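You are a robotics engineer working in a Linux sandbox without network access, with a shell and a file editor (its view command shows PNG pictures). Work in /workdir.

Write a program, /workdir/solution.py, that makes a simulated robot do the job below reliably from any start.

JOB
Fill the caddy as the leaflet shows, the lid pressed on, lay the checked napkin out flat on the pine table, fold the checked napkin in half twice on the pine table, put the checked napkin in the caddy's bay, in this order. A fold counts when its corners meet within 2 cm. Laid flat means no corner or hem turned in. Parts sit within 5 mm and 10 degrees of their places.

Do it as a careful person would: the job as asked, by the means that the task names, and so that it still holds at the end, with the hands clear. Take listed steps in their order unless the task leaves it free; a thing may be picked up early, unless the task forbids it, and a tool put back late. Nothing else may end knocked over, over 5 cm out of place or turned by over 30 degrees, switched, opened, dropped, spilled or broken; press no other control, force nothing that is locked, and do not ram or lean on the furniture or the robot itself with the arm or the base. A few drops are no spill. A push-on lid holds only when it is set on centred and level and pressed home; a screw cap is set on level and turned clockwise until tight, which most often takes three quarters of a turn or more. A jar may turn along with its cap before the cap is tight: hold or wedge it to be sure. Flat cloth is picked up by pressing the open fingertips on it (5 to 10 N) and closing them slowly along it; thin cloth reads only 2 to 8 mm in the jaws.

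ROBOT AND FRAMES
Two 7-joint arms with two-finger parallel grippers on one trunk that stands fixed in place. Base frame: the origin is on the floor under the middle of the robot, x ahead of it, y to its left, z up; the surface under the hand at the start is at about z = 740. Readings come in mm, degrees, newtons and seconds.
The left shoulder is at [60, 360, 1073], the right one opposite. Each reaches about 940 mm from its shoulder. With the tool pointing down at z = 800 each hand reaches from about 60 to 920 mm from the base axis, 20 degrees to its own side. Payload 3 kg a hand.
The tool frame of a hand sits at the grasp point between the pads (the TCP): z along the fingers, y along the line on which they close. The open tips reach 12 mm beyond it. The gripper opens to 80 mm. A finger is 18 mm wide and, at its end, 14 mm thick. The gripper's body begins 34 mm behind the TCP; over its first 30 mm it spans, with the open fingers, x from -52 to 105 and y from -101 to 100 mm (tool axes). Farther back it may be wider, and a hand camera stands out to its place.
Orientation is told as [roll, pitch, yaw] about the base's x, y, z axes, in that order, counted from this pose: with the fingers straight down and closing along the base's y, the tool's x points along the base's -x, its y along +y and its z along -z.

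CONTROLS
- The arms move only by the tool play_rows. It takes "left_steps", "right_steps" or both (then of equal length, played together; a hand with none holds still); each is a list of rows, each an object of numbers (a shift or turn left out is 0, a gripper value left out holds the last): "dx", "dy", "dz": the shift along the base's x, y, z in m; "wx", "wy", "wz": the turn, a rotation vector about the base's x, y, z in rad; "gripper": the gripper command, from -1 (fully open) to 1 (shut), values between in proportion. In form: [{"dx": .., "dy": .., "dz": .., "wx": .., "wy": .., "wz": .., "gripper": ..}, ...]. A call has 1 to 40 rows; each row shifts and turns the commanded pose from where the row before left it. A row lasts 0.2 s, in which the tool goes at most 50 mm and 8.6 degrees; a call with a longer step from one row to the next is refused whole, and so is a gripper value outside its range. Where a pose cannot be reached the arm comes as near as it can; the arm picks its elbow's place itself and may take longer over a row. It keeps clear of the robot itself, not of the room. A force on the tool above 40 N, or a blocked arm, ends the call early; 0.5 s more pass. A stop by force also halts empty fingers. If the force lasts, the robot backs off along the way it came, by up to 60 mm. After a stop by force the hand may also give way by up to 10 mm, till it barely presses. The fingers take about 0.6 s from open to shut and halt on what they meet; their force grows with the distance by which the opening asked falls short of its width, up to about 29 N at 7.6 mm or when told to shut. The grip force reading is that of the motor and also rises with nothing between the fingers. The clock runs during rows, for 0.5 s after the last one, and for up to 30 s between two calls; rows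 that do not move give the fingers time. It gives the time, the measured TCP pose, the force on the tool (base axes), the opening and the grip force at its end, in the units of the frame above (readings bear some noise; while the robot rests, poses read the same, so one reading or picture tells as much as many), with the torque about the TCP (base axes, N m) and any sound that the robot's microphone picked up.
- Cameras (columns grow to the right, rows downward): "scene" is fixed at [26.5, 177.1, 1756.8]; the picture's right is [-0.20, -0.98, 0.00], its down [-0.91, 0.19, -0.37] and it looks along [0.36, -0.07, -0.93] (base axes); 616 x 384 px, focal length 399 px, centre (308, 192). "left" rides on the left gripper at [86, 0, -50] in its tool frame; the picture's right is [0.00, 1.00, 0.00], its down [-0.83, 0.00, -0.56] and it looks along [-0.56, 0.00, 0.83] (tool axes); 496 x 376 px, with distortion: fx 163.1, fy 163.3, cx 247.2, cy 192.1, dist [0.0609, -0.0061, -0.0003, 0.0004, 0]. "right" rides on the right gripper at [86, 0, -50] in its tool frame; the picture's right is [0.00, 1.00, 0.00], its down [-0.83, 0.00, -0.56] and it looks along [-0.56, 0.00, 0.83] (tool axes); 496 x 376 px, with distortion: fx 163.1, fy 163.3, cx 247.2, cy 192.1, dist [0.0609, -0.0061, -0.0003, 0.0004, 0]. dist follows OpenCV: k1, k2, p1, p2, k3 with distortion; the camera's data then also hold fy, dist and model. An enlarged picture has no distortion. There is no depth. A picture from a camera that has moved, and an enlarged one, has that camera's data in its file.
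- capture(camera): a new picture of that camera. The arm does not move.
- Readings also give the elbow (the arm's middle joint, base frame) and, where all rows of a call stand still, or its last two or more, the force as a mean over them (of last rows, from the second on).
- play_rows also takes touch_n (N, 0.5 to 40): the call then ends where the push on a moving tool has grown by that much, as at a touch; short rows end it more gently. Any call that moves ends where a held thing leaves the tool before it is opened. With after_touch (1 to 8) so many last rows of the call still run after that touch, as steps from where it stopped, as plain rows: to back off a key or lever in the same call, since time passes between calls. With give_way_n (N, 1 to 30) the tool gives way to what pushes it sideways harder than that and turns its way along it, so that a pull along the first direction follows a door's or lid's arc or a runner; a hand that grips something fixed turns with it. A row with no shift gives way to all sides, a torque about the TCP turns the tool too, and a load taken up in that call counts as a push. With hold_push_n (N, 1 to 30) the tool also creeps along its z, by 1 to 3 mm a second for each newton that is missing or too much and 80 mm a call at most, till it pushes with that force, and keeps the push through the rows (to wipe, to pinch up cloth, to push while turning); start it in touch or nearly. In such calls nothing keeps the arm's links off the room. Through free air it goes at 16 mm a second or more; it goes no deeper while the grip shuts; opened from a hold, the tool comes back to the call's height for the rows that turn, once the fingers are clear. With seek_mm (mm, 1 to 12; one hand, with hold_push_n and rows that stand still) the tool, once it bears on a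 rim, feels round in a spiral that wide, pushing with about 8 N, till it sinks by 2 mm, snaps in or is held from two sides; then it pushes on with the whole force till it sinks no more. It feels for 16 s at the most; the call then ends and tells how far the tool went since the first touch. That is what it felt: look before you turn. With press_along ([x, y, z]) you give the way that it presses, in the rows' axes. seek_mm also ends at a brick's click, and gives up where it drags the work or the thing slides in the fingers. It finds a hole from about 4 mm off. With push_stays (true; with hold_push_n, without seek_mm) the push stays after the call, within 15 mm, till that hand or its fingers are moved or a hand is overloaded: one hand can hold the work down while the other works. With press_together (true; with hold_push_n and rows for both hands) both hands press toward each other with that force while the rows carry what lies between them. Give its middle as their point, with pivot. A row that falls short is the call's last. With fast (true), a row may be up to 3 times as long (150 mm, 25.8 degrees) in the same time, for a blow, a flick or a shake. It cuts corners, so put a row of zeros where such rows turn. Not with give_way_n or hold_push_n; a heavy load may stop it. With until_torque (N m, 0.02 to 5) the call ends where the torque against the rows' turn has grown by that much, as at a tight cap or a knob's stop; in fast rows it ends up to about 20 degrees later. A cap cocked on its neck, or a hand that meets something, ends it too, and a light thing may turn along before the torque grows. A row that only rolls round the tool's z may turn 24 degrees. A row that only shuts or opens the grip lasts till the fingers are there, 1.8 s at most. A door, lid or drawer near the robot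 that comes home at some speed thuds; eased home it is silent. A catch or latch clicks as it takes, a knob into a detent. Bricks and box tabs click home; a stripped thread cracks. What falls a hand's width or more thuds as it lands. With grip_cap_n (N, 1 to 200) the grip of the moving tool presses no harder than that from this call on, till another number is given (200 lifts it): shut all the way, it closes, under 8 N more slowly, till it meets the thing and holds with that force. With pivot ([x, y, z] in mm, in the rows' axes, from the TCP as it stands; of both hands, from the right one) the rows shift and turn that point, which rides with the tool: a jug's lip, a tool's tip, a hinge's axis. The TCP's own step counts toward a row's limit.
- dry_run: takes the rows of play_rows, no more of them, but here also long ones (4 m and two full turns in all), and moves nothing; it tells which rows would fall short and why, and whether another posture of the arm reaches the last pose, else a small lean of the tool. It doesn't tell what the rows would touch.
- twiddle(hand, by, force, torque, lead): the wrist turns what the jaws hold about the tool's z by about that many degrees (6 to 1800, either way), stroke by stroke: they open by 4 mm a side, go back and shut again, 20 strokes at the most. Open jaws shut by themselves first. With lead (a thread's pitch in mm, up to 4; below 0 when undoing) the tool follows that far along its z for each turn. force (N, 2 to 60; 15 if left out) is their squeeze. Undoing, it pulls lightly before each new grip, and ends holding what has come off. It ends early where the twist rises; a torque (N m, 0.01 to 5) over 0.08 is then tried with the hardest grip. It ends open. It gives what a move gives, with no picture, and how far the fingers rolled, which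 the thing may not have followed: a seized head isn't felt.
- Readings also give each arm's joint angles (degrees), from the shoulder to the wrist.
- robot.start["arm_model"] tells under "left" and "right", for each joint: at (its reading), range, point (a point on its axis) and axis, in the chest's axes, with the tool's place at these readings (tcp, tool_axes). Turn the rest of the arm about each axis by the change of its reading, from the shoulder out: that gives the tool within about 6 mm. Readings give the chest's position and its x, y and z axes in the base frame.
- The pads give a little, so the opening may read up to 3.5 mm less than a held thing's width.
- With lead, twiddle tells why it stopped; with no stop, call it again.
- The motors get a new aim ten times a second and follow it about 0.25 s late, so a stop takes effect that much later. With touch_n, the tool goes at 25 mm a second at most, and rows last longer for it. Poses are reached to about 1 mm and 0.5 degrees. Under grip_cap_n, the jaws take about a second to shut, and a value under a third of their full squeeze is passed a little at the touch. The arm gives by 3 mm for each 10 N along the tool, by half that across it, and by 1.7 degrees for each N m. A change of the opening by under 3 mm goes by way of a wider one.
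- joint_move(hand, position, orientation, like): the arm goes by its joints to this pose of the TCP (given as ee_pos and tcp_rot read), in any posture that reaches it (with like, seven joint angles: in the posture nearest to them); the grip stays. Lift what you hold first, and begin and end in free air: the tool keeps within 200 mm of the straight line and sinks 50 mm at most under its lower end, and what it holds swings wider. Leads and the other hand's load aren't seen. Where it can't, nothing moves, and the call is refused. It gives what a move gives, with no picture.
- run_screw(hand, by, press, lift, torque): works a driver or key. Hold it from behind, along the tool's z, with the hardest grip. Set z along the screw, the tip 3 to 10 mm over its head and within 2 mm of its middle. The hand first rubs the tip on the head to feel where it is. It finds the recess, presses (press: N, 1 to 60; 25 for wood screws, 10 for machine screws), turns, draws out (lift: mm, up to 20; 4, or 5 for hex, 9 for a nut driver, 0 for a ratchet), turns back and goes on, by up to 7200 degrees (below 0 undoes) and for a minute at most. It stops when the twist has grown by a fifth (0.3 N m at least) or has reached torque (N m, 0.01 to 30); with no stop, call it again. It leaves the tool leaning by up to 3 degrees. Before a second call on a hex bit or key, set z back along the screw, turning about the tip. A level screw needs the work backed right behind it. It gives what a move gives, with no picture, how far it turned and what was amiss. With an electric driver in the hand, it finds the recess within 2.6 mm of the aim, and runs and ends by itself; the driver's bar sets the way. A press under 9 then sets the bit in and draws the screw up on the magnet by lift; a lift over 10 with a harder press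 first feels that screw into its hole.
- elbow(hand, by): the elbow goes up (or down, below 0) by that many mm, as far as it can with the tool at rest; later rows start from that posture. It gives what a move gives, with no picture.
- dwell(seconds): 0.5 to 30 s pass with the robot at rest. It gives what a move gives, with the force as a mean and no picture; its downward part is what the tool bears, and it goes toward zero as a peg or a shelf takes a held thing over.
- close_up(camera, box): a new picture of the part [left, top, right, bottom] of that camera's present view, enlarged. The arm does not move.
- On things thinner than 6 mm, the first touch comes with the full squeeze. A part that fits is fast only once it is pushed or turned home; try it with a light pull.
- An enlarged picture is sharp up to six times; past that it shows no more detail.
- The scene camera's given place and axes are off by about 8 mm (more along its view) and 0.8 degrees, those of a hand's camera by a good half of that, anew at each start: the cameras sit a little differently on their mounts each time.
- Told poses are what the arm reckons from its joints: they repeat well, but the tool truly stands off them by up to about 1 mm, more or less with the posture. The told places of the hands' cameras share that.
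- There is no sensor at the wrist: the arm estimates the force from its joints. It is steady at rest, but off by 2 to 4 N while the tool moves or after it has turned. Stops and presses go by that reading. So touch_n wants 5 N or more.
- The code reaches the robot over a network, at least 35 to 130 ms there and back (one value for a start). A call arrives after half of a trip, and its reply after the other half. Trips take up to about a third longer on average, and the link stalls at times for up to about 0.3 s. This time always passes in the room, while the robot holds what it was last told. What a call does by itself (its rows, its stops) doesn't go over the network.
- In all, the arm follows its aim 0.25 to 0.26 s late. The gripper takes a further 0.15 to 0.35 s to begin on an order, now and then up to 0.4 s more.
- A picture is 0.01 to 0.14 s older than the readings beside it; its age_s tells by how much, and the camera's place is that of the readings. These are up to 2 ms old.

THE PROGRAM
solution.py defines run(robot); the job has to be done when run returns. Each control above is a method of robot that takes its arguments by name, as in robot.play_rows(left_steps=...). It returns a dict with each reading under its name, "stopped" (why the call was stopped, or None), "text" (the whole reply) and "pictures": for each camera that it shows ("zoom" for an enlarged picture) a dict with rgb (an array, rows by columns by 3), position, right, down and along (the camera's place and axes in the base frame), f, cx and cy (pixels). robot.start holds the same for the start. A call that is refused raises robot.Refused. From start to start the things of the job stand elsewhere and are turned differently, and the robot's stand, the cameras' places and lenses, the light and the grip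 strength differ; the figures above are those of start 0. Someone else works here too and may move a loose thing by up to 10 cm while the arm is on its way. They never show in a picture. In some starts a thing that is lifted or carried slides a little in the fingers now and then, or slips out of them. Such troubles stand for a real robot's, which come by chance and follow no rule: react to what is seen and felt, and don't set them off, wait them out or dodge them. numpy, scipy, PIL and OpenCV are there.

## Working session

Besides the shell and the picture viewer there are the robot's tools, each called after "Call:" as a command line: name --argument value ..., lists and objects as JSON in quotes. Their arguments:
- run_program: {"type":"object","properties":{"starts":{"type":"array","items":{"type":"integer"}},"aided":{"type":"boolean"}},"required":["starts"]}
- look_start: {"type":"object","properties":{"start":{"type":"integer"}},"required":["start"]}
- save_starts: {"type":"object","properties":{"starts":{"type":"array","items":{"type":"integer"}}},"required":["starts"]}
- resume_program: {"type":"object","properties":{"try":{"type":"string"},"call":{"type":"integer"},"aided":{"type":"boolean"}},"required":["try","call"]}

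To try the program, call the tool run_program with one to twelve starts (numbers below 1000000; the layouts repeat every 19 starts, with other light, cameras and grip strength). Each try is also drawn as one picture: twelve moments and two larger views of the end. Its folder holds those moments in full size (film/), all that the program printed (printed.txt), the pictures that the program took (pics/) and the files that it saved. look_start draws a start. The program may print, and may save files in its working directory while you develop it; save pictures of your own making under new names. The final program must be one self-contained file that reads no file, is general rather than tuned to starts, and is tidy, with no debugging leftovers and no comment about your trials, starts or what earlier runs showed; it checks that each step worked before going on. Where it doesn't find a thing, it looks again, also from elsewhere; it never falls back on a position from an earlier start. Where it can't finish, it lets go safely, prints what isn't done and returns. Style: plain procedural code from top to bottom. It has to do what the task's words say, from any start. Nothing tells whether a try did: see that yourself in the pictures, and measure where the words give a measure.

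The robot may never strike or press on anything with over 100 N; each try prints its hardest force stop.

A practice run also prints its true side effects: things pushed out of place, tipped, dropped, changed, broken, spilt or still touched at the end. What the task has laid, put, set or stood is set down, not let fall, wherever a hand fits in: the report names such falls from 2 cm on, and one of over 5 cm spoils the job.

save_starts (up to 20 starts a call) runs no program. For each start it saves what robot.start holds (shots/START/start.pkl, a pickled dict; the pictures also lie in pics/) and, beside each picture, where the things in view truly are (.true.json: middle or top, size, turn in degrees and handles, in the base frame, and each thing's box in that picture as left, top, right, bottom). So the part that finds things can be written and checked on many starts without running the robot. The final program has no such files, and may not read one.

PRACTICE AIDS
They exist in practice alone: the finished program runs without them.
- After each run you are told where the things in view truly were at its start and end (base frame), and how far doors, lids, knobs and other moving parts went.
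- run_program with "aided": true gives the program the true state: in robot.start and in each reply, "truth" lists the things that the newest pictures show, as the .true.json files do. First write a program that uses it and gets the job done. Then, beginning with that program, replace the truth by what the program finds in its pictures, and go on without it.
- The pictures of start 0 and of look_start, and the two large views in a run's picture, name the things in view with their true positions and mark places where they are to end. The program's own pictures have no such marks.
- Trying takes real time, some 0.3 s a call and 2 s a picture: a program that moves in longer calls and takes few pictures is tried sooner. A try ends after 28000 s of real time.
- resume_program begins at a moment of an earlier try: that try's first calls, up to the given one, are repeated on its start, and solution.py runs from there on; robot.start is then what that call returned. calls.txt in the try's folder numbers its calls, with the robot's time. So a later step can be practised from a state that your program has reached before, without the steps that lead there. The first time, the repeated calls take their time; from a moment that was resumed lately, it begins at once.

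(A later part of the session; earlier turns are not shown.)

```bash
cd /workdir && cat f/80_napkin.py
```

```text
# ---------------------------------------------------------------- handling cloth

PRESS_HEIGHT = TABLE + 10
PUSH = 6.0
LAYER = 3.0
SWING = 20.0
PATIENCE = 1500.0
SHEET, STRIP, PACKET = (NAPKIN, NAPKIN), (NAPKIN, NAPKIN / 2), (NAPKIN / 2, NAPKIN / 2)


def time_left():
    """Seconds till the napkin is no longer spread afresh."""
    return PATIENCE - state['reading']['t']


def look_at_napkin(layers=1):
    """The map of the whole napkin, from above the place where it should be or else from places round it."""
    make_room_for('left')
    middle, partial = state['napkin'], None
    searches = [middle + way for way in ((0, 250), (150, 0), (0, -250))]
    for _ in range(5):
        travel('left', *viewpoint('left', at_height(middle + [30, 0], TABLE), 0, 375, 10), 80)
        cloth = napkin_map(wide_view('left'), middle, 300)
        if cloth and cloth['free'].all():
            radius = np.linalg.norm(cloth['outline'] - cloth['middle'], axis=1).max()
            view = close_view('left', at_height(cloth['middle'], TABLE), 0.9 * radius + 20)
            closer = napkin_map(view, cloth['middle'], int(radius) + 60, LAYER * (layers - 1))
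            keep('look', views=[view], middle=cloth['middle']); cloth_log('look')  #D
            state['napkin'] = cloth['middle']
            return closer if closer and closer['free'].all() else cloth
        log('not whole', cloth and cloth['middle'])  #D
        partial = cloth or partial
        if cloth is None and not searches:
            break
        middle = cloth['middle'] if cloth else searches.pop(0)
    if partial is None:
        raise GiveUp('the napkin was not found')
    state['napkin'] = partial['middle']
    return partial


def corner_closely(hand, corner):
    """The corner as the hand's camera sees it now in an enlarged picture; as before if it sees no cloth."""
    view = close_view(hand, at_height(corner['tip'] + 15 * toward(corner['inward']), TABLE), 55)
    cloth = napkin_map(view, corner['tip'], 90)
    if cloth is None:
        return corner
    fits = [fit_corner(cloth, corner['tip'], corner['inward'])]
    fits += [fit for fit in outline_corners(cloth) if np.linalg.norm(fit['tip'] - corner['tip']) < 20]
    return max(fits, key=lambda fit: fit['score'])


def lies_still(hand, cloth, point, radius, slack):
    """Whether the hand's camera sees the napkin's outline round this point where it was."""
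    view = wide_view(hand) if radius > 100 else close_view(hand, at_height(point, TABLE), radius + 25)
    now = napkin_map(view, point, radius + 40)
    edge = [] if now is None else now['outline'][now['free'] & (np.linalg.norm(now['outline'] - point, axis=1) < radius)]
    log('   still', hand, len(edge), len(edge) and np.percentile(off_outline(cloth, edge), [50, 70, 88]))  #D
    return len(edge) > 30 and np.percentile(off_outline(cloth, edge), 70 if radius < 100 else 88) < slack


def hover(grips, gap=80):
    """Bring the hands over their points; grips maps hands to (point, orientation).

    A point close to the shoulder is neared low and from farther out, so that the upper arm keeps leaning forward."""
    for hand, (point, turned) in grips.items():
        close = max(0, 420 - np.linalg.norm(point - SHOULDER[hand]))
        if not travel(hand, at_height(point + close * toward(bearing(hand, point)), TABLE + 80), turned, gap, clear=TABLE + 120):
            return False
        if close and not persist([{hand: (at_height(point, TABLE + 80 - min(close / 6, 15)),)}]):
            return False
    return True


def press_depth(hand):
    """How far below the touch the hand aims so as to press on cloth; less near the shoulder, where the arm is stiff."""
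    return np.interp(np.linalg.norm(position(hand)[:2] - SHOULDER[hand]), (300, 480), (1.3, 2.4))


def settle(aims):
    """Shift the heights at which the hands aim till each presses lightly on the cloth; gives the new heights."""
    for _ in range(4):
        if state['reading']['stopped']:
            aims = {hand: position(hand)[2] for hand in aims}
        changes = {hand: position(hand)[2] - press_depth(hand) - aims[hand] for hand in aims}
        log('   press', *changes.values())  #D
        if all(-0.4 < change < 0.8 for change in changes.values()):
            break
        call('play_rows', **{hand + '_steps': [row(changes[hand] * UP)] + [row()] * 3 for hand in aims})
        aims = {hand: aims[hand] + changes[hand] for hand in aims}
    return aims


def lower_to_cloth(grips, gap):
    return persist([{hand: (at_height(point, TABLE + height), turned, gap) for hand, (point, turned) in grips.items()}
                    for height in (45, 24, 24, 24, 24)], step=20)


def press_on(grips, gap):
    """Set the fingertips down on the cloth; gives the heights at which the hands then aim, or None."""
    if not lower_to_cloth(grips, gap):
        return None
    aims = {hand: PRESS_HEIGHT + 3 - press_depth(hand) for hand in grips}
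    go([{hand: (at_height(point, aims[hand]),) for hand, (point, _) in grips.items()}] + [dict.fromkeys(grips, ())] * 3, step=3)
    aims = settle(aims)
    return aims if max(aims.values()) < PRESS_HEIGHT + 20 else None


def bear_down(hands):
    """Let the hands sink along their fingers till each presses lightly."""
    call('play_rows', **{hand + '_steps': [row()] * 8 for hand in hands}, hold_push_n=PUSH)


def shutting(hand, creep):
    """Rows that shut the fingers slowly while the hand shifts by so much for every 4 mm."""
    gap = opening(hand)
    return [row(at_height(creep, 0), gap=width) for width in [*np.linspace(gap, 0, int(gap / 4 + 0.5) + 1)[1:], 0]]


def pinch_flat(grips, gap, creep):
    """Pinch with the fingertips flat on the cloth, all hands together."""
    aims = press_on(grips, gap)
    for _ in range(8) if aims else ():
        widest = max(grips, key=opening)
        if not call('play_rows', **{hand + '_steps': shutting(widest, creep[hand]) for hand in grips})['stopped']:
            break
        aims = settle(aims)


def pinch_in_turn(grips, gap, creep):
    """Pinch with the fingertips flat on the cloth, in short steps and one hand after the other, so that nothing skews.

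    A stop takes the push off both hands, so each one that is still open presses on again."""
    waiting = list(grips) if press_on(grips, gap) else []
    while waiting:
        hand, aim = waiting[0], position(waiting[0])[:2]
        for width in np.linspace(gap, 0, int(gap // 7) + 1)[1:]:
            for _ in range(3):
                target = grips[hand][0] + creep[hand] * (gap - width) / 4
                if not call('play_rows', **{hand + '_steps': [row(at_height(target - aim, 0)), row(gap=width)]})['stopped']:
                    aim = target
                    break
                call('play_rows', **{other + '_steps': [row(-(0.6 if other == hand else 1) * press_depth(other) * UP)] for other in waiting})
                aim = position(hand)[:2]
        waiting = waiting[1:] if holds_cloth([hand]) else []


def pinch_edgewise(hand, point, turned, gap, creep):
    """Pinch with the edges of the fingertips, while the arm keeps up the push by itself."""
    if lower_to_cloth({hand: (point, turned)}, gap):
        go([{hand: (at_height(point, PRESS_HEIGHT + 7),)}, {hand: ()}, {hand: ()}], step=3)
        bear_down([hand])
        for _ in range(3):
            if not call('play_rows', **{hand + '_steps': shutting(hand, creep)}, hold_push_n=PUSH)['stopped']:
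                break


def eased(grips):
    """The same grips, but with the left hand leaning if it has room and is close to its shoulder.

    There the arm is so stiff that flat fingertips chatter on the table and lose the cloth."""
    point, turned = grips['left']
    if np.linalg.norm(point - SHOULDER['left']) > 385 or 'right' in grips and np.linalg.norm(point - grips['right'][0]) < 220:
        return grips
    leaning = turn(turned[:, 1], 20) @ turned
    return dict(grips, left=(point - 12 * leaning[:2, 2], leaning))


def pinch(grips, gap, creep=None, method=pinch_flat):
    """Press the open fingertips on the cloth, shut them slowly and lift a little; tells whether all hold cloth.

    With creep, each hand shifts as it shuts, so that its leading finger draws nothing back."""
    creep = creep or dict.fromkeys(grips, (0, 0))
    flat = {hand: (point, turned) for hand, (point, turned) in grips.items() if turned[2, 0] < 0.2}
    if flat:
        method(flat, gap, creep)
    for hand in grips.keys() - flat.keys():
        pinch_edgewise(hand, *grips[hand], gap, creep[hand])
    set_gap([hand for hand in grips if opening(hand) < 16] or grips, 0)
    go([{hand: (at_height(position(hand), max(PRESS_HEIGHT + 20, position(hand)[2] + 13)),) for hand in grips}], step=10)
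    log('pinch', *[opening(hand) for hand in grips], 'flat' if 'left' in flat else 'edge', int(np.linalg.norm(grips['left'][0] - SHOULDER['left'])))  #D
    return holds_cloth(grips)


def holds_cloth(hands):
    return all(0.9 < opening(hand) < 16 for hand in hands)


def withdraw(hands):
    for _ in range(3):
        if go([{hand: (position(hand) + 20 * UP,) for hand in hands},
               {hand: (at_height(position(hand), max(position(hand)[2] + 20, TABLE + 110)),) for hand in hands}], step=20):
            break


def release(hands, gap=24):
    set_gap(hands, gap)
    withdraw(hands)


def drag(start, end):
    """Press the shut fingertips of the left hand on the cloth and draw it along."""
    nearest = min(np.linalg.norm(point - SHOULDER['left']) for point in np.linspace(start, end, 5))
    turned = tool(bearing('left', start), np.clip((320 - nearest) / 4, 0, 20))
    tips = 12 * turned[:2, 2]
    if hover({'left': (start - tips, turned)}, 0) and lower_to_cloth({'left': (start - tips, turned)}, 0):
        move('left', at_height(start - tips, PRESS_HEIGHT + 7), step=3)
        bear_down(['left'])
        for _ in range(3):
            move('left', at_height(end - tips, position('left')[2]), step=12, hold_push_n=PUSH)
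            if not state['reading']['stopped']:
                break
    withdraw(['left'])


def smooth(tip, inward, start, layers=1):
    """Stroke the shut fingertips of the left hand outward over a corner, just above the cloth, and press its tip down."""
    height, way = PRESS_HEIGHT + 3 + LAYER * layers, toward(inward)
    if hover({'left': (tip + start * way, tool(wrap(inward + 60, 180) - 60))}, 0):
        go([{'left': (at_height(tip + start * way, height + 1),)}, {'left': (at_height(tip + 8 * way, height),)}], step=12)
        move('left', at_height(position('left'), PRESS_HEIGHT + 1), step=3)
    withdraw(['left'])


def corner_grips(pair):
    return eased({hand: (corner['tip'] + 14 * toward(corner['inward']), tool(corner['inward'])) for hand, corner in pair.items()})


def take_corners(cloth, pair):
    """Pinch a corner across its tip with each hand, each after a last look; tells whether both are held."""
    seen = {}
    for hand, corner in pair.items():
        if not lies_still(hand, cloth, corner['tip'], 55, 24):
            return False
        closer = corner_closely(hand, corner) if corner['score'] > 0.6 else corner
        seen[hand] = closer if closer['score'] > 0.6 else corner
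    return pinch(corner_grips(seen), 42)


def corner_by_hems(hand, tip, ways):
    """Where the hand's camera sees the two edges meet that leave a corner near this point in these directions."""
    view = close_view(hand, at_height(tip + 15 * ways.sum(0), TABLE), 75)
    cloth = napkin_map(view, tip, 110)
    keep('hems', views=[view], middle=tip, tip=tip, ways=ways); was = tip  #D
    for (way, other), reach in zip([ways, ways[::-1]] * 3, (45, 45, 25, 25, 12, 12)) if cloth else ():
        across, along = np.array([way, other]) @ (cloth['outline'][cloth['free']] - tip).T
        edge = across[(np.abs(across) < reach) & (np.abs(along - 32) < 20)]
        if len(edge) > 20:
            tip = tip + np.median(edge) * way
    log('hems', hand, tip, ways @ (tip - was))  #D
    return tip


def edge_grips(edges, bite, ease=True):
    """Grips with the outer finger on the table; edges maps hands to (point, inward direction, yaw).

    A hand at the end of its reach leans outward, and the near edges of its fingertips then go to the point."""
    grips = {}
    for hand, (point, inward, yaw) in edges.items():
        lean = np.clip((np.linalg.norm(point - SHOULDER[hand]) - 775) / 2.5, 0, 15)
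        turned = turn(at_height(toward(heading(inward) + 90), 0), -2) @ tool(yaw, -lean)
        grips[hand] = (point + (bite / 2 - 6) * inward - 12 * turned[:2, 2] + min(6 * lean, 9) * toward(yaw), turned)
    return eased(grips) if ease else grips


def edges_lie_still(cloth, edges, radius):
    return all(lies_still(hand, cloth, edges[hand][0], radius, 14) for hand in edges)


def pinch_edges(edges, bite, pace=1.9, ease=True, method=pinch_flat):
    return pinch(edge_grips(edges, bite, ease), bite + 12, {hand: pace * edges[hand][1] for hand in edges}, method)


# ---------------------------------------------------------------- laying the napkin out

def work_corner():
    """Where the napkin's near right corner is to lie: on the table, in reach and clear of the caddy."""
    y = max(state['caddy'][1] + 215, state['first caddy'][1] + 215, *(seat(name)[1] + 140 for name in PARTS))
    inner_reach = np.sqrt(max(0, 335 ** 2 - (y + NAPKIN - 10 - SHOULDER['left'][1]) ** 2))
    return np.array([max(state['near'] + 10, SHOULDER['left'][0] + inner_reach), y])


def near_left_end(cloth):
    return cloth['outline'][np.argmax(cloth['outline'] @ toward(135))]


def stand_in(cloth, tip, inward):
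    """A point of the outline that is to be taken like a corner."""
    close = cloth['outline'][np.linalg.norm(cloth['outline'] - tip, axis=1) < 45]
    inside = unit(close.mean(0) - tip + 0.05 * (cloth['middle'] - tip))
    return {'tip': tip + 18 * inside - 14 * toward(inward), 'edge': tip, 'inward': inward, 'score': 0.0, 'dyed': (2, 2)}


def hem_end(cloth, corner, sense, corners):
    """The other end of the hem that leaves this corner, counterclockwise if sense is 1.

    Also gives how sure that end is, and how straight the hem."""
    points = np.roll(cloth['outline'], -np.argmin(off_points(cloth['outline'], corner['tip'])), 0)
    points = np.concatenate([points[:1], points[1:][::sense][7::8]])
    walked = np.cumsum(np.linalg.norm(np.diff(points, axis=0, prepend=points[:1]), axis=1))
    chords, ends = off_points(points, corner['tip']), []
    for other in corners:
        at, way = np.argmin(off_points(points, other['tip'])), heading(other['tip'] - corner['tip'])
        first, second = (corner, other)[::sense]
        slants = wrap(corner['inward'] - way - 25 * sense), wrap(other['inward'] - way - 155 * sense)
        if abs(walked[at] - NAPKIN) < 45 and tuple(second['dyed']) == (first['dyed'][1], 1 - first['dyed'][0]) and np.abs(slants).max() < 60:
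            ends.append((other, other['score'] - abs(walked[at] - NAPKIN) / 200, chords[at] / walked[at]))
< truncated lines 309-415 >
...(scooped):
    """Lift the napkin by the held ends of a hem, draw that straight, and lay the napkin down from far to near."""
    work = work_corner()

    def both(x, z, half, tilt=0):
        return {hand: (np.array([work[0] + x, work[1] + NAPKIN / 2 + SIDE[hand] * half, z]),
                       turn((0, 1, 0), -tilt) @ tool(-SIDE[hand] * (90 if scooped else 45))) for hand in HANDS}

    half = min(135, np.linalg.norm(position('left') - position('right')) / 2)
    go([{hand: (position(hand) + 60 * UP,) for hand in HANDS}, both(230, 1095, half, 25)], step=30)
    if holds_cloth(HANDS):
        call('play_rows', **{hand + '_steps': [row([0, 3 * SIDE[hand], 0])] * int((160 - half) / 3) for hand in HANDS}, touch_n=6)
        half = (position('left')[1] - position('right')[1]) / 2 - 1.5
    log('half', half, holds_cloth(HANDS))  #D
    landing = [both(min(365, state['first caddy'][0] + 232 - work[0]), 1070, half, 42), both(205, 905, half, 25), both(75, 790, half),
               both(20, TABLE + 24, half, -15) if scooped else both(10, TABLE + 16, half)]
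    if not go(landing, step=25):
        go(landing[-1:], step=25)
    set_gap(HANDS, 20 if scooped else 24)
    if scooped:
        go([both(-21, TABLE + 23, half, -15)], step=12)
    withdraw(HANDS)
    state['napkin'] = work + NAPKIN / 2


def hang_out(point):
    """Pinch the top layer here, lift it till the napkin hangs free, and trail it out over the table."""
    work, grips = work_corner(), eased({'left': (point, tool(bearing('left', point)))})
    if hover(grips) and pinch(grips, 42):
        go([{'left': (at_height(point, TABLE + 200),)}, {'left': (at_height(work + (230, 110), TABLE + 440), tool(-40))},
            {'left': (at_height(work + (260, 50), TABLE + 400),)}, {'left': (at_height(work + (130, 260), TABLE + 110),)},
            {'left': (at_height(work + (40, 390), TABLE + 18),)}], step=30)
        state['napkin'] = work + (150, 220)
    release(grips)


def has_shape(cloth, sides, slack, evenness=0.4):
    """Whether the napkin is a rectangle with these sides, the near one and the left one, and has a smooth top layer."""
    square = four_sides(cloth)
    log('QUAD', square.round(), side_lengths(square).round(), off_outline(cloth, square).round(), unevenness(cloth, square), cloth['share'], 'weave', weave_evenness(cloth, square) if side_lengths(square).max() < 500 else 0)  #D
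    return (np.abs(side_lengths(square) - np.tile(sides, 2)).max() < slack and unevenness(cloth, square) < 0.7 * slack
            and abs(np.linalg.norm(square[0] - square[2]) - np.linalg.norm(square[1] - square[3])) < 2 * slack
            and weave_evenness(cloth, square) > evenness)


def true_corners(cloth):
    corners = [corner_closely('left', corner) for corner in outline_corners(cloth)[:5] if corner['score'] > 0.3]
    log('corners', *['%d,%d>%d:%d/%d%d' % (*c['tip'], c['inward'], 100 * c['score'], *c['dyed']) for c in corners])  #D
    return [corner for corner in corners if corner['score'] > 0.55]


def lay_flat():
    """Spread the napkin and smooth its corners until it is seen to lie flat at the work place; gives its map."""
    spreads, idle, smoothed, chance = 0, 0, False, np.random.default_rng(1)
    while time_left() > 0:
        cloth = look_at_napkin()
        square, corners = four_sides(cloth), true_corners(cloth)
        if cloth['share'] > 0.9 and (off_points(square[:2], work_corner() + [[0, 0], [0, NAPKIN]]) < (70, 45)).all():
            scores = [max((corner['score'] for corner in corners if np.linalg.norm(corner['tip'] - tip) < 12), default=0) for tip in square]
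            log('scores', np.array(scores))  #D
            if has_shape(cloth, SHEET, 14, 0.15) and min(scores) > (0.55 if smoothed else 0.84):
                log('FLAT')  #D
                return cloth
            if not smoothed and np.abs(side_lengths(square) - NAPKIN).max() < 16:
                for tip, score, missing in zip(square, scores, off_outline(cloth, square)):
                    if score <= 0.84:
                        smooth(tip, heading(cloth['middle'] - tip), 40 + 2 * missing)
                smoothed = True
                continue
        pairs = hem_pairs(cloth, corners)
        log('pairs', *['%d%s:%d,%d-%d,%d' % (100 * m, f[0], *p['left']['tip'], *p['right']['tip']) for m, f, p in pairs[:4]])  #D
        if spreads > 1:
            refind_caddy('left')
        if not pairs or idle > 4 or spreads > (2 if cloth['share'] < 0.8 else 5):
            spots = 0.8 * cloth['outline'] + 0.2 * cloth['middle']
            hang_out(spots[np.argmax(spots @ toward(135) - 5 * np.maximum(0, 330 - off_points(spots, SHOULDER['left'])))])
            spreads, idle = 0, 0
            continue
        _, side, pair = max(pairs, key=lambda pair: pair[0] * chance.uniform(1, max(1, spreads, idle - 1)))
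        idle += 1
        if side == 'other':
            turn_hem_near(cloth, pair)
        elif lift_and_spread(cloth, pair, side == 'far'):
            spreads, idle, smoothed = spreads + 1, 0, False
    raise GiveUp('the napkin does not lie flat')


# ---------------------------------------------------------------- folding and stowing

def lean_in_reach(hand, point, along, most):
    """How far the wrist can lean over this point in this direction; below 0 where it has to stay behind."""
    return next((lean for lean in range(most, -22, -1)
                 if np.linalg.norm(point + 210 * np.sin(np.radians(lean)) * along - SHOULDER[hand]) < 788), -22)


def trailing(hand, tips, along, height, most_lean):
    """The pose with the fingertips at this point, closing in this direction, and the wrist ahead of them if it can be."""
    turned = turn(at_height(toward(heading(along) + 90), 0), lean_in_reach(hand, tips, along, most_lean)) @ tool(heading(along) - 90 * SIDE[hand])
    return at_height(tips - 12 * turned[:2, 2], TABLE + height), turned


def corners_by_hand(cloth):
    """The near and the far corner on each hand's side, and the direction from near to far."""
    square = four_sides(cloth)
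    return {'left': square[1], 'right': square[0]}, {'left': square[2], 'right': square[3]}, unit(square[2:].sum(0) - square[:2].sum(0))


def fold(cloth, layers, ease):
    """Carry the near corners, so many layers thick, over onto the far ones; tells whether they were taken.

    The napkin is first drawn nearer, for reach. The fingers trail as they land, let go early and stroke the hem flat.
    The first fold is aimed a little to the left, which leaves the lower hem free for the fingers in the second."""
    near, far, along = corners_by_hand(cloth)
    leftward, drawn = toward(heading(along) + 90), 70 * along
    bite, insets = (22, {'left': -11, 'right': 11}) if layers == 1 else (34, {'left': -18, 'right': 14})
    bias = {hand: (layers == 1) * ((1 + 5 * SIDE[hand]) * along + 3 * leftward) for hand in HANDS}

    def edges():
        return {hand: (near[hand] + insets[hand] * leftward, along, heading(along) - 90 * SIDE[hand]) for hand in HANDS}

    def leg(share, height, most_lean=20, beyond=0):
        return {hand: trailing(hand, starts[hand] + share * (ends[hand] - starts[hand]) + beyond * along, along, height, most_lean) for hand in HANDS}

    taken = hover(edge_grips(edges(), bite, ease)) and edges_lie_still(cloth, edges(), 50)
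    if taken:
        near = {hand: corner_by_hems(hand, near[hand], np.array([along, -SIDE[hand] * leftward])) for hand in HANDS}
    if not taken or not pinch_edges(edges(), bite, 2.0, ease, pinch_in_turn):
        release(HANDS, 30)
        return False
    starts = {hand: near[hand] + insets[hand] * leftward + bite * along - drawn for hand in HANDS}
    starts['left'] += 22 * orientation('left')[2, 0] * leftward
    ends = {hand: starts[hand] + (NAPKIN - 2 * bite) * along for hand in HANDS}
    persist([leg(0, 28)], step=12)
    peek('drawn')  #D
    persist([leg(0.1, 64), leg(0.4, 122), leg(0.65, 115), leg(0.87, 78)], step=20)
    far = {hand: corner_by_hems(hand, far[hand] - 0.9 * drawn, np.array([-along, -SIDE[hand] * leftward])) for hand in HANDS}
    cloth_log('aimed')  #D
    aside = np.mean([(far[hand] - near[hand]) @ leftward for hand in HANDS[layers - 1:]])
    ends = {hand: starts[hand] + ((far[hand] - starts[hand]) @ along - bite) * along + aside * leftward + bias[hand] for hand in HANDS}
    persist([leg(1, 38)], step=15)
    peek('landed')  #D
    set_gap(HANDS, 24)
    go([leg(1, 28, 8, 25), leg(1, 22 + layers, -8, bite + 30)], step=12)
    withdraw(HANDS)
    state['napkin'] = sum(far.values()) / 2 - NAPKIN / 4 * along
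    return True


def stroke_hem(cloth):
    """Stroke the shut fingertips of both hands out over the far hem, just above the cloth, to turn it down."""
    _, far, along = corners_by_hand(cloth)
    leftward = toward(heading(along) + 90)

    def leg(beyond, height):
        poses = {hand: trailing(hand, far[hand] - 14 * SIDE[hand] * leftward + beyond * along, along, height, 0) for hand in HANDS}
        return {hand: (place + 12 * abs(turned[2, 1]) * UP, turned) for hand, (place, turned) in poses.items()}

    if hover({hand: (place[:2], turned) for hand, (place, turned) in leg(-70, 0).items()}, 0):
        go([leg(-70, 30), leg(-65, 17), leg(30, 17)], step=10)
    withdraw(HANDS)


def slide_to(cloth, layers, facing, place, goal):
    """Slide the folded napkin under the left hand's open fingertips till its middle is at the place, and the side
    that faces about this way now faces the goal. It is turned first, well clear of the caddy.

    Gives its map, or None if it would not turn."""
    for _ in range(4):
        square = four_sides(cloth)
        middle = square.mean(0)
        facing += wrap(heading(square[1] + square[2] - square[0] - square[3]) - facing, 90)
        if abs(goal - facing) < 7 and np.linalg.norm(middle - place) < 14:
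            break
        grips = {'left': (middle, tool(facing - 90))}
        if hover(grips) and lies_still('left', cloth, middle, 200, 25) and press_on(grips, 80):
            turning = (max(state['near'] + 180, place[0] - 35), max(middle[1], place[1]))
            legs = [{'left': (at_height(point, position('left')[2]), tool(goal - 90))} for point in (turning, place)]
            go(legs if abs(goal - facing) > 20 else legs[1:], step=8, spin=3)
            facing, state['napkin'] = heading(orientation('left')[:, 1]), position('left')[:2]
        withdraw(grips)
        cloth = look_at_napkin(layers)
    return cloth if abs(goal - facing) < 20 else None


def strip_place():
    """Where the middle of the once folded napkin is to lie, with its ends as the near and the far one."""
    y = work_corner()[1]
    inner_reach = np.sqrt(max(0, 303 ** 2 - (y + NAPKIN / 2 - 15 - SHOULDER['left'][1]) ** 2))
    return np.array([max(state['near'] + 10, SHOULDER['left'][0] + inner_reach - 10), y]) + (NAPKIN / 2, NAPKIN / 4)


def fold_twice(cloth):
    """Fold the flat napkin twice, looking at it after each step; gives its map, or None if a fold is not true."""
    for layers, before in ((1, SHEET), (2, STRIP[::-1])):
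        for attempt in range(3):
            if layers == 2:
                cloth = slide_to(cloth, layers, 0 if attempt else 90, strip_place(), 0)
            if not cloth or not has_shape(cloth, before, 17):
                return None
            if fold(cloth, layers, attempt > 0):
                break
            cloth = look_at_napkin(layers)
        else:
            return None
        cloth = look_at_napkin(2 * layers)
        log('FOLDED', layers)  #D
        if layers == 1 and not has_shape(cloth, STRIP, 11, 0.6):
            stroke_hem(cloth)
            cloth = look_at_napkin(2)
            log('STROKED')  #D
            if not has_shape(cloth, STRIP, 17):
                return None
    return cloth if has_shape(cloth, PACKET, 14, 0.7) or time_left() < 250 and has_shape(cloth, PACKET, 17) else None


def stow(cloth):
    """Take the folded napkin by its back and draw it over the wall into the bay; tells whether it was taken.

    It is held close to the corner where both folds meet, for there its layers cannot shift. The hand pulls aslant
    and turns against the swing that this one-sided pull gives it."""
    square = four_sides(cloth)
    start = square[0] + 22 * unit(square[3] - square[0])
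    along, facing = unit(square[1] + square[2] - square[0] - square[3]), 90 + wrap(state['caddy'][2], 90)
    way = toward(facing)
    end = from_frame(BAY, state['caddy']) + (NAPKIN / 4 - 28) * toward(facing + 90) - 63 * way
    back = unit(start - end)
    level = tool(facing - 90 - SWING)
    leaning = turn(level[:, 0], 12) @ level
    edges = {'left': (start, along, heading(along) - 90)}
    taken = hover(edge_grips(edges, 26)) and edges_lie_still(cloth, edges, 120) and pinch_edges(edges, 26, 2.7)
    if taken:
        peek('taken')  #D
        go([{'left': (at_height(start - 10 * along, TABLE + 50),)}, {'left': (at_height(end + 210 * back, TABLE + 62), level)},
            {'left': (at_height(end + 120 * back, TABLE + 62), leaning)}, {'left': (at_height(end + 33 * back, TABLE + 45),)},
            {'left': (at_height(end, TABLE + 29),)}], step=15)
    release(['left'])
    return taken


def look_in_bay():
    """The map of the cloth that lies in the bay and just round it, or None."""
    bay = at_height(from_frame(BAY, state['caddy']), WELL_FLOOR)
    travel('left', *viewpoint('left', bay, 0, 300, 5), 80)
    view = close_view('left', bay, 140)
    keep('bay', views=[view], middle=bay); cloth_log('bay')  #D
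    return napkin_map(view, bay, 170, 6 + 3 * LAYER, in_bay=True)


def lies_in_bay():
    """Whether the napkin is seen folded and within the bay's walls."""
    cloth = look_in_bay()
    if cloth: log('in bay', np.abs(to_frame(cloth['outline'], state['caddy']) - BAY).max(), to_frame(cloth['middle'], state['caddy']) - BAY)  #D
    return cloth is not None and np.abs(to_frame(cloth['outline'], state['caddy']) - BAY).max() < 111 and has_shape(cloth, PACKET, 22, 0.1)


def unfold():
    """Lift the badly folded napkin by a far corner of its top layer, from the bay or the table, so that it falls open."""
    refind_caddy('left')
    cloth = look_in_bay()
    if cloth is None or cloth['share'] < 0.1:
        cloth = look_at_napkin()
    far = [corner for corner in outline_corners(cloth) if corner['tip'][0] > cloth['middle'][0]]
    if cloth['share'] < 0.8:
        hang_out(cloth['middle'] + (0.6 * (far[0]['tip'] - cloth['middle']) if far else 0))


def put_in_bay(cloth):
    """Lay the folded napkin in the bay; tells whether it is seen to lie there."""
    for attempt in range(4):
        refind_caddy('left')
        place = np.array([from_frame(BAY, state['caddy'])[0] + 50, work_corner()[1] + 95])
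        cloth = slide_to(cloth, 4, 90 if attempt else 0, place, 90)
        if not cloth or not has_shape(cloth, PACKET, 17):
            break
        if stow(cloth):
            return lies_in_bay()
        cloth = look_at_napkin(4)
    return False
```

```bash
cd /workdir && cat f/90_main.py f/85_begin.py mk.sh && cat ev.py && python3 ev.py 069
```

```text
def let_go_safely(hand):
    """Lower whatever the hand still holds until it touches, and open the hand."""
    if opening(hand) > 0.9 and state['reading'][hand + '_finger_force'] > 10:
        move(hand, at_height(position(hand), PRESS_HEIGHT + 8), touch_n=7)
        release([hand], min(80, opening(hand) + 20))


def run(robot):
    begin(robot)
    try:
        calibrate('right')
        calibrate('left')
        state['first caddy'] = state['caddy']
        fill_caddy()
        log('FILLED', state['near'], work_corner())  #D
        state['napkin'] = work_corner() + 150
        state['near'] = min(state['near'], look_at_napkin()['outline'][:, 0].min())
        while True:
            cloth = fold_twice(lay_flat())
            if cloth and put_in_bay(cloth):
                break
            if time_left() < 0:
                raise GiveUp('the napkin is not truly folded and in the bay')
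            unfold()
        log('DONE')  #D
    except (GiveUp, robot.Refused) as reason:
        print('Not done:', reason)
        log('GIVEUP', reason)  #D
        for hand in HANDS:
            let_go_safely(hand)
    for hand in HANDS:
        park(hand)
def begin(robot):
    lenses = {hand: robot.start['pictures'][hand] for hand in HANDS}
    state.update(robot=robot, reading=robot.start, placed=[], loose={}, wood={}, mount={hand: np.zeros(6) for hand in HANDS},
                 lens={hand: (lens['f'], np.array([lens['cx'], lens['cy']])) for hand, lens in lenses.items()})


#!/bin/bash
# mk.sh [main file] : dev build;  mk.sh final : without the #D lines
cd /workdir
if [ "$1" = final ]; then cat f/[1-9]*.py | grep -v '#D$' > solution.py
else cat f/10_base.py f/05_debug.py f/[2-8]*.py ${1:-f/90_main.py} > solution.py; fi
python3 -c "import solution" && wc -l solution.py; date
import sys,glob,re
# one line of events per run
for d in sorted(glob.glob('runs/'+sys.argv[1]+'*')):
    out=[]
    for l in open(d+'/log.txt'):
        w=l.split()
        if len(w)<2: continue
        if w[1] in('FILLED','FLAT','DONE','GIVEUP'): out.append('%s@%d'%(w[1],float(w[0])))
        elif w[1]=='STROKED': out.append('stroked')
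        elif w[1]=='FOLDED': out.append('F'+w[2])
        elif w[1]=='pairs': out.append('|'+(w[2].split(':')[0] if len(w)>2 else '-'))
        elif w[1]=='pinch': out.append('p'+'/'.join('%.0f'%float(x) for x in w[2:-2])+w[-2][0]+w[-1])
        elif w[1]=='drag': out.append('drag'+w[2][0].upper())
        elif w[1]=='half': out.append('h%d%s'%(float(w[2]),'' if w[3]=='True' else 'LOST'))
        elif w[1]=='nearer': out.append('nearer%d'%float(w[2]))
        elif w[1]=='joint': out.append('JM')
        elif w[1]=='QUAD' and out[-1]=='F2': out.append('w'+w[-1])
        elif w[1]=='scores': out.append('sc')
        elif w[1]=='not': out.append('?')
        elif w[1]=='TRUE' and w[2]=='look': out.append('<%d>'%(100*float(w[-2])) if w[-2]!='None' else '.')
    print(d[5:],' '.join(out)); print()
069_start1000 FILLED@181 . . |25n p2/2f480 h113 . |119f nearer796 . |121f p2/0f588 . |70f p2/0f576 . |47f p2/2f573 h147 . sc . sc FLAT@416 p2/2f341 JM . F1 . p4/2f326 . F2 w0.79 . p2f558 . |25n dragR . |35n p2/2e382 h151 . |44f p2/2f527 h144 . sc . sc |116f dragR . |97f p2/2f623 h150 . sc . sc FLAT@854 p2/2f343 . F1 . p3/2f331 . F2 w0.93 . p2f549 p2f697 . |19n dragR . |5n p3/2f397 h120 . |67f p2/2f556 h147 . sc . sc |100f nearer832 . |88f p1/2f597 h142 . sc . sc |119f p2/1f633 h152 . sc . sc FLAT@1414 p1/2f339 . F1 . JM . JM . p8/2f329 . F2 w0.87 . p2f547 DONE@1637

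069_start1001 FILLED@200 ? . . |25n dragL . |35n p0/2e298 . |40n dragL . |44n p1/2e319 . |10n p2/2e305 h141 JM . |101f nearer842 . |118f p2/1f504 h147 . sc . sc FLAT@484 p2/2f328 JM . F1 . p2/2f299 . F2 w0.82 . p4f438 DONE@683

069_start1002 FILLED@194 . . |21n dragR . |25n dragL . |30n p0/2f388 . |30n p2/2e379 h156 . |82f p2/1f600 h146 . sc . sc FLAT@405 p1/2f332 . F1 . p3/2f338 . F2 w0.55 . p2f551 . |40o . |69n p2/2f354 h149 . |119f nearer780 . |123f p2/1f539 h153 . sc |83n p0/2e350 . sc |87f p2/2f665 h145 . sc . sc |73f nearer821 . |70f p1/2f585 h148 JM . sc . sc |102f p1/2f629 h149 . sc . sc |76f p2/2e329 h152 . sc |73f p2e367 . |31f p1/2f536 h104 . |109f dragR . |39n p2/2f392 h148 . |112f p2/2f629 h155 . sc . sc |78n p1/2e348 h156 . sc |75f nearer804 . |69f p1/2f573 h154 GIVEUP@1537

069_start1003 FILLED@208 . . |77n dragR . |80n dragR . |17n dragL . |82n p2/2e346 h152 . sc |113f nearer809 . |104f p2/2f551 h144 . sc FLAT@384 p2/2f334 . F1 . p5/2f302 . F2 w0.68 . p3f544 . |31n p3/2e377 h137 . |121f p2/1f558 h156 . sc FLAT@675 p2/2f334 . F1 . p2/2f305 . F2 w0.01 . p2f539 . |13n dragR . |11n p8/3f413 h156 . |64f p2/2f492 h112 . |48f p2/2f599 h157 . |46f p3e343 . |10n dragR . |27n p2/2e378 h151 . |8n p8/2e379 h157 . |63f dragR . |65f p2/2f513 h140 . sc . sc |68f p2/2e307 h146 . sc . sc |78f nearer824 . |77f p2/2f540 h148 JM . sc GIVEUP@1503

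069_start1004 FILLED@215 JM . . |67n p2/2f411 h143 . sc . sc FLAT@285 p2/2f332 . F1 . p3/2f332 . F2 w0.5 . p2f577 . |47n p3/2e373 h129 . |110f p8/2f573 h148 . sc . |119f p2/2f741 h149 JM . sc . sc FLAT@681 p2/2f333 . F1 . p3/2f327 . F2 w0.54 . p2f575 . |36f JM dragL . |17n p3/2e315 h136 . |34f JM dragL . |37f p2/2f590 h123 . |97f p2/2f692 h143 . |87f p2/2f673 h129 JM . |69f p2e360 . |17n p2/2f402 h145 . |67f p2/2f575 h142 . sc |91f p2/2f602 h153 JM . sc . sc |103f p2/2f720 h150 JM . sc . sc FLAT@1500 p2/2f355 . F1 . stroked GIVEUP@1578

069_start1005 JM GIVEUP@550

069_start1006 FILLED@441 . . |49n p0/2f366 . |26n p2/3e358 h138 . sc |123f p2/0f644 . sc |120f p2/0f645 . sc |116f p2/2f647 h147 . sc . sc FLAT@711 p2/2f335 . F1 . p3/2f319 . F2 w0.88 . p3f556 DONE@888

069_start1007 FILLED@193 . . |80n p2/2e299 h147 . sc |95f nearer841 . sc . sc |117f nearer814 . |115f p0/34f579 . |112f nearer798 . |108f p2/2f557 h149 . sc JM . sc |87f p2/0f656 JM . sc |83n p0/2e355 . sc |75f nearer820 . |75f dragL . |77n dragL . |78n p2e334 . |15n dragR . |13f dragR . |32n p3/4f415 h141 . |73f p2/2f546 h150 . sc . sc |103f p2/1f620 h151 . sc . sc FLAT@960 p2/1f336 . F1 . p5/2f299 . F2 w0.92 . p2f516 . |11n dragR . |51f p0/34f517 . |55f p1/2f514 h114LOST . |75f nearer828 . |71f p2/2f511 h144 . sc |116f nearer826 . |108f nearer775 . |113f p2/2f514 h149 . sc . sc |80n p0/2e350 JM . sc |65f nearer843 GIVEUP@1525

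069_start1008 FILLED@225 . . |81n p2/2f397 h147 JM . sc . sc FLAT@296 p2/2f333 . F1 . p2/4f310 . F2 w0.76 . p2f547 . |22n p2/3f387 h142 . |40f p2/2f582 h152 . |110f p2/2f624 h145 JM . sc FLAT@649 p2/2f342 . F1 . p3/2f308 . F2 w0.91 . p4f544 DONE@818

069_start1009 JM JM FILLED@485 . . |63n p2/2e323 h140 . sc . |123f nearer792 . |122f p2/2f566 h149 . sc . sc FLAT@665 p2/2f329 . F1 . p2/2f331 . F2 w0.75 . p2f567 DONE@849

069_start1010 FILLED@181 ? . . |39n dragR . |11n dragL . |44n p0/2e322 . |33n p0/2e304 . |9n p0/2e302 . |9n p2e334 . |22n p2/2e371 h156 . |56f p2/2f550 h151 . |34n . |41n p2/2e335 h152 . sc |64n p2/2e335 h153 . sc |77f JM JM dragL . |71f p2e360 . |39n p2/2e387 h157 . |32f dragR . |56f p2/2f442 h141 . sc . sc |120f p2/2f616 h151 . sc . sc FLAT@906 p2/2f343 . F1 . p8/9f300 . F2 w0.86 . p2f499 p2f697 . |16n p3/2e362 h155 . |80f p2/2f529 h145 . sc . sc |120f nearer791 . |122f p2/0f641 . |123f p2/0f639 . |118f p2/2f560 h154 . sc . sc |76n p2/2f705 h155 GIVEUP@1506 JM

069_start1011 FILLED@186 . . |69n p2/2f413 h149 . sc |112f nearer813 . |114f p2/0f549 . |102f p0/35f603 . |99f p1/0f601 . |57f p2/2f602 h147 JM . sc ? ? ? ? ? sc FLAT@472 JM ? ? ? ? ? ? ? ? ? ? ? ? ? ? ? ? ? . . sc ? ? ? ? ? sc FLAT@576 ? ? ? ? ? ? ? ? ? ? ? ? ? ? ? ? ? ? ? ? ? ? ? ? ? sc FLAT@664 ? ? ? ? ? ? ? ? ? ? ? ? ? ? ? ? ? ? ? ? ? ? ? ? ? sc FLAT@751 ? ? ? ? ? p2/2e313 . F1 . p2/8f303 . F2 w0.03 . p2f552 . |30n p4/2f387 h119 . |68f p2/1f536 h149 . sc . sc FLAT@1076 . . sc FLAT@1087 . . sc FLAT@1098 . . sc FLAT@1111 . . sc FLAT@1122 . . sc FLAT@1133 . . sc FLAT@1144 . . sc FLAT@1153 . . sc FLAT@1164 . . sc FLAT@1174 . . sc FLAT@1184 . . sc FLAT@1195 . . sc FLAT@1205 . . sc FLAT@1215 . . sc FLAT@1224 . . sc FLAT@1234 . . sc FLAT@1244 . . sc FLAT@1253 . . sc FLAT@1263 . . sc FLAT@1274 . . sc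 FLAT@1283 . . sc FLAT@1293 . . sc FLAT@1303 . . sc FLAT@1312 . . sc FLAT@1324 . . sc FLAT@1334 . . sc FLAT@1344 . . sc FLAT@1354 . . sc FLAT@1364 . . sc FLAT@1374 . . sc FLAT@1384 . . sc FLAT@1394 . . sc FLAT@1405 . . sc FLAT@1417 . . sc FLAT@1427 . . sc FLAT@1438 . . sc FLAT@1448 . . sc FLAT@1461 . . sc FLAT@1472 . . sc FLAT@1482 . . sc FLAT@1491 . GIVEUP@1500
```

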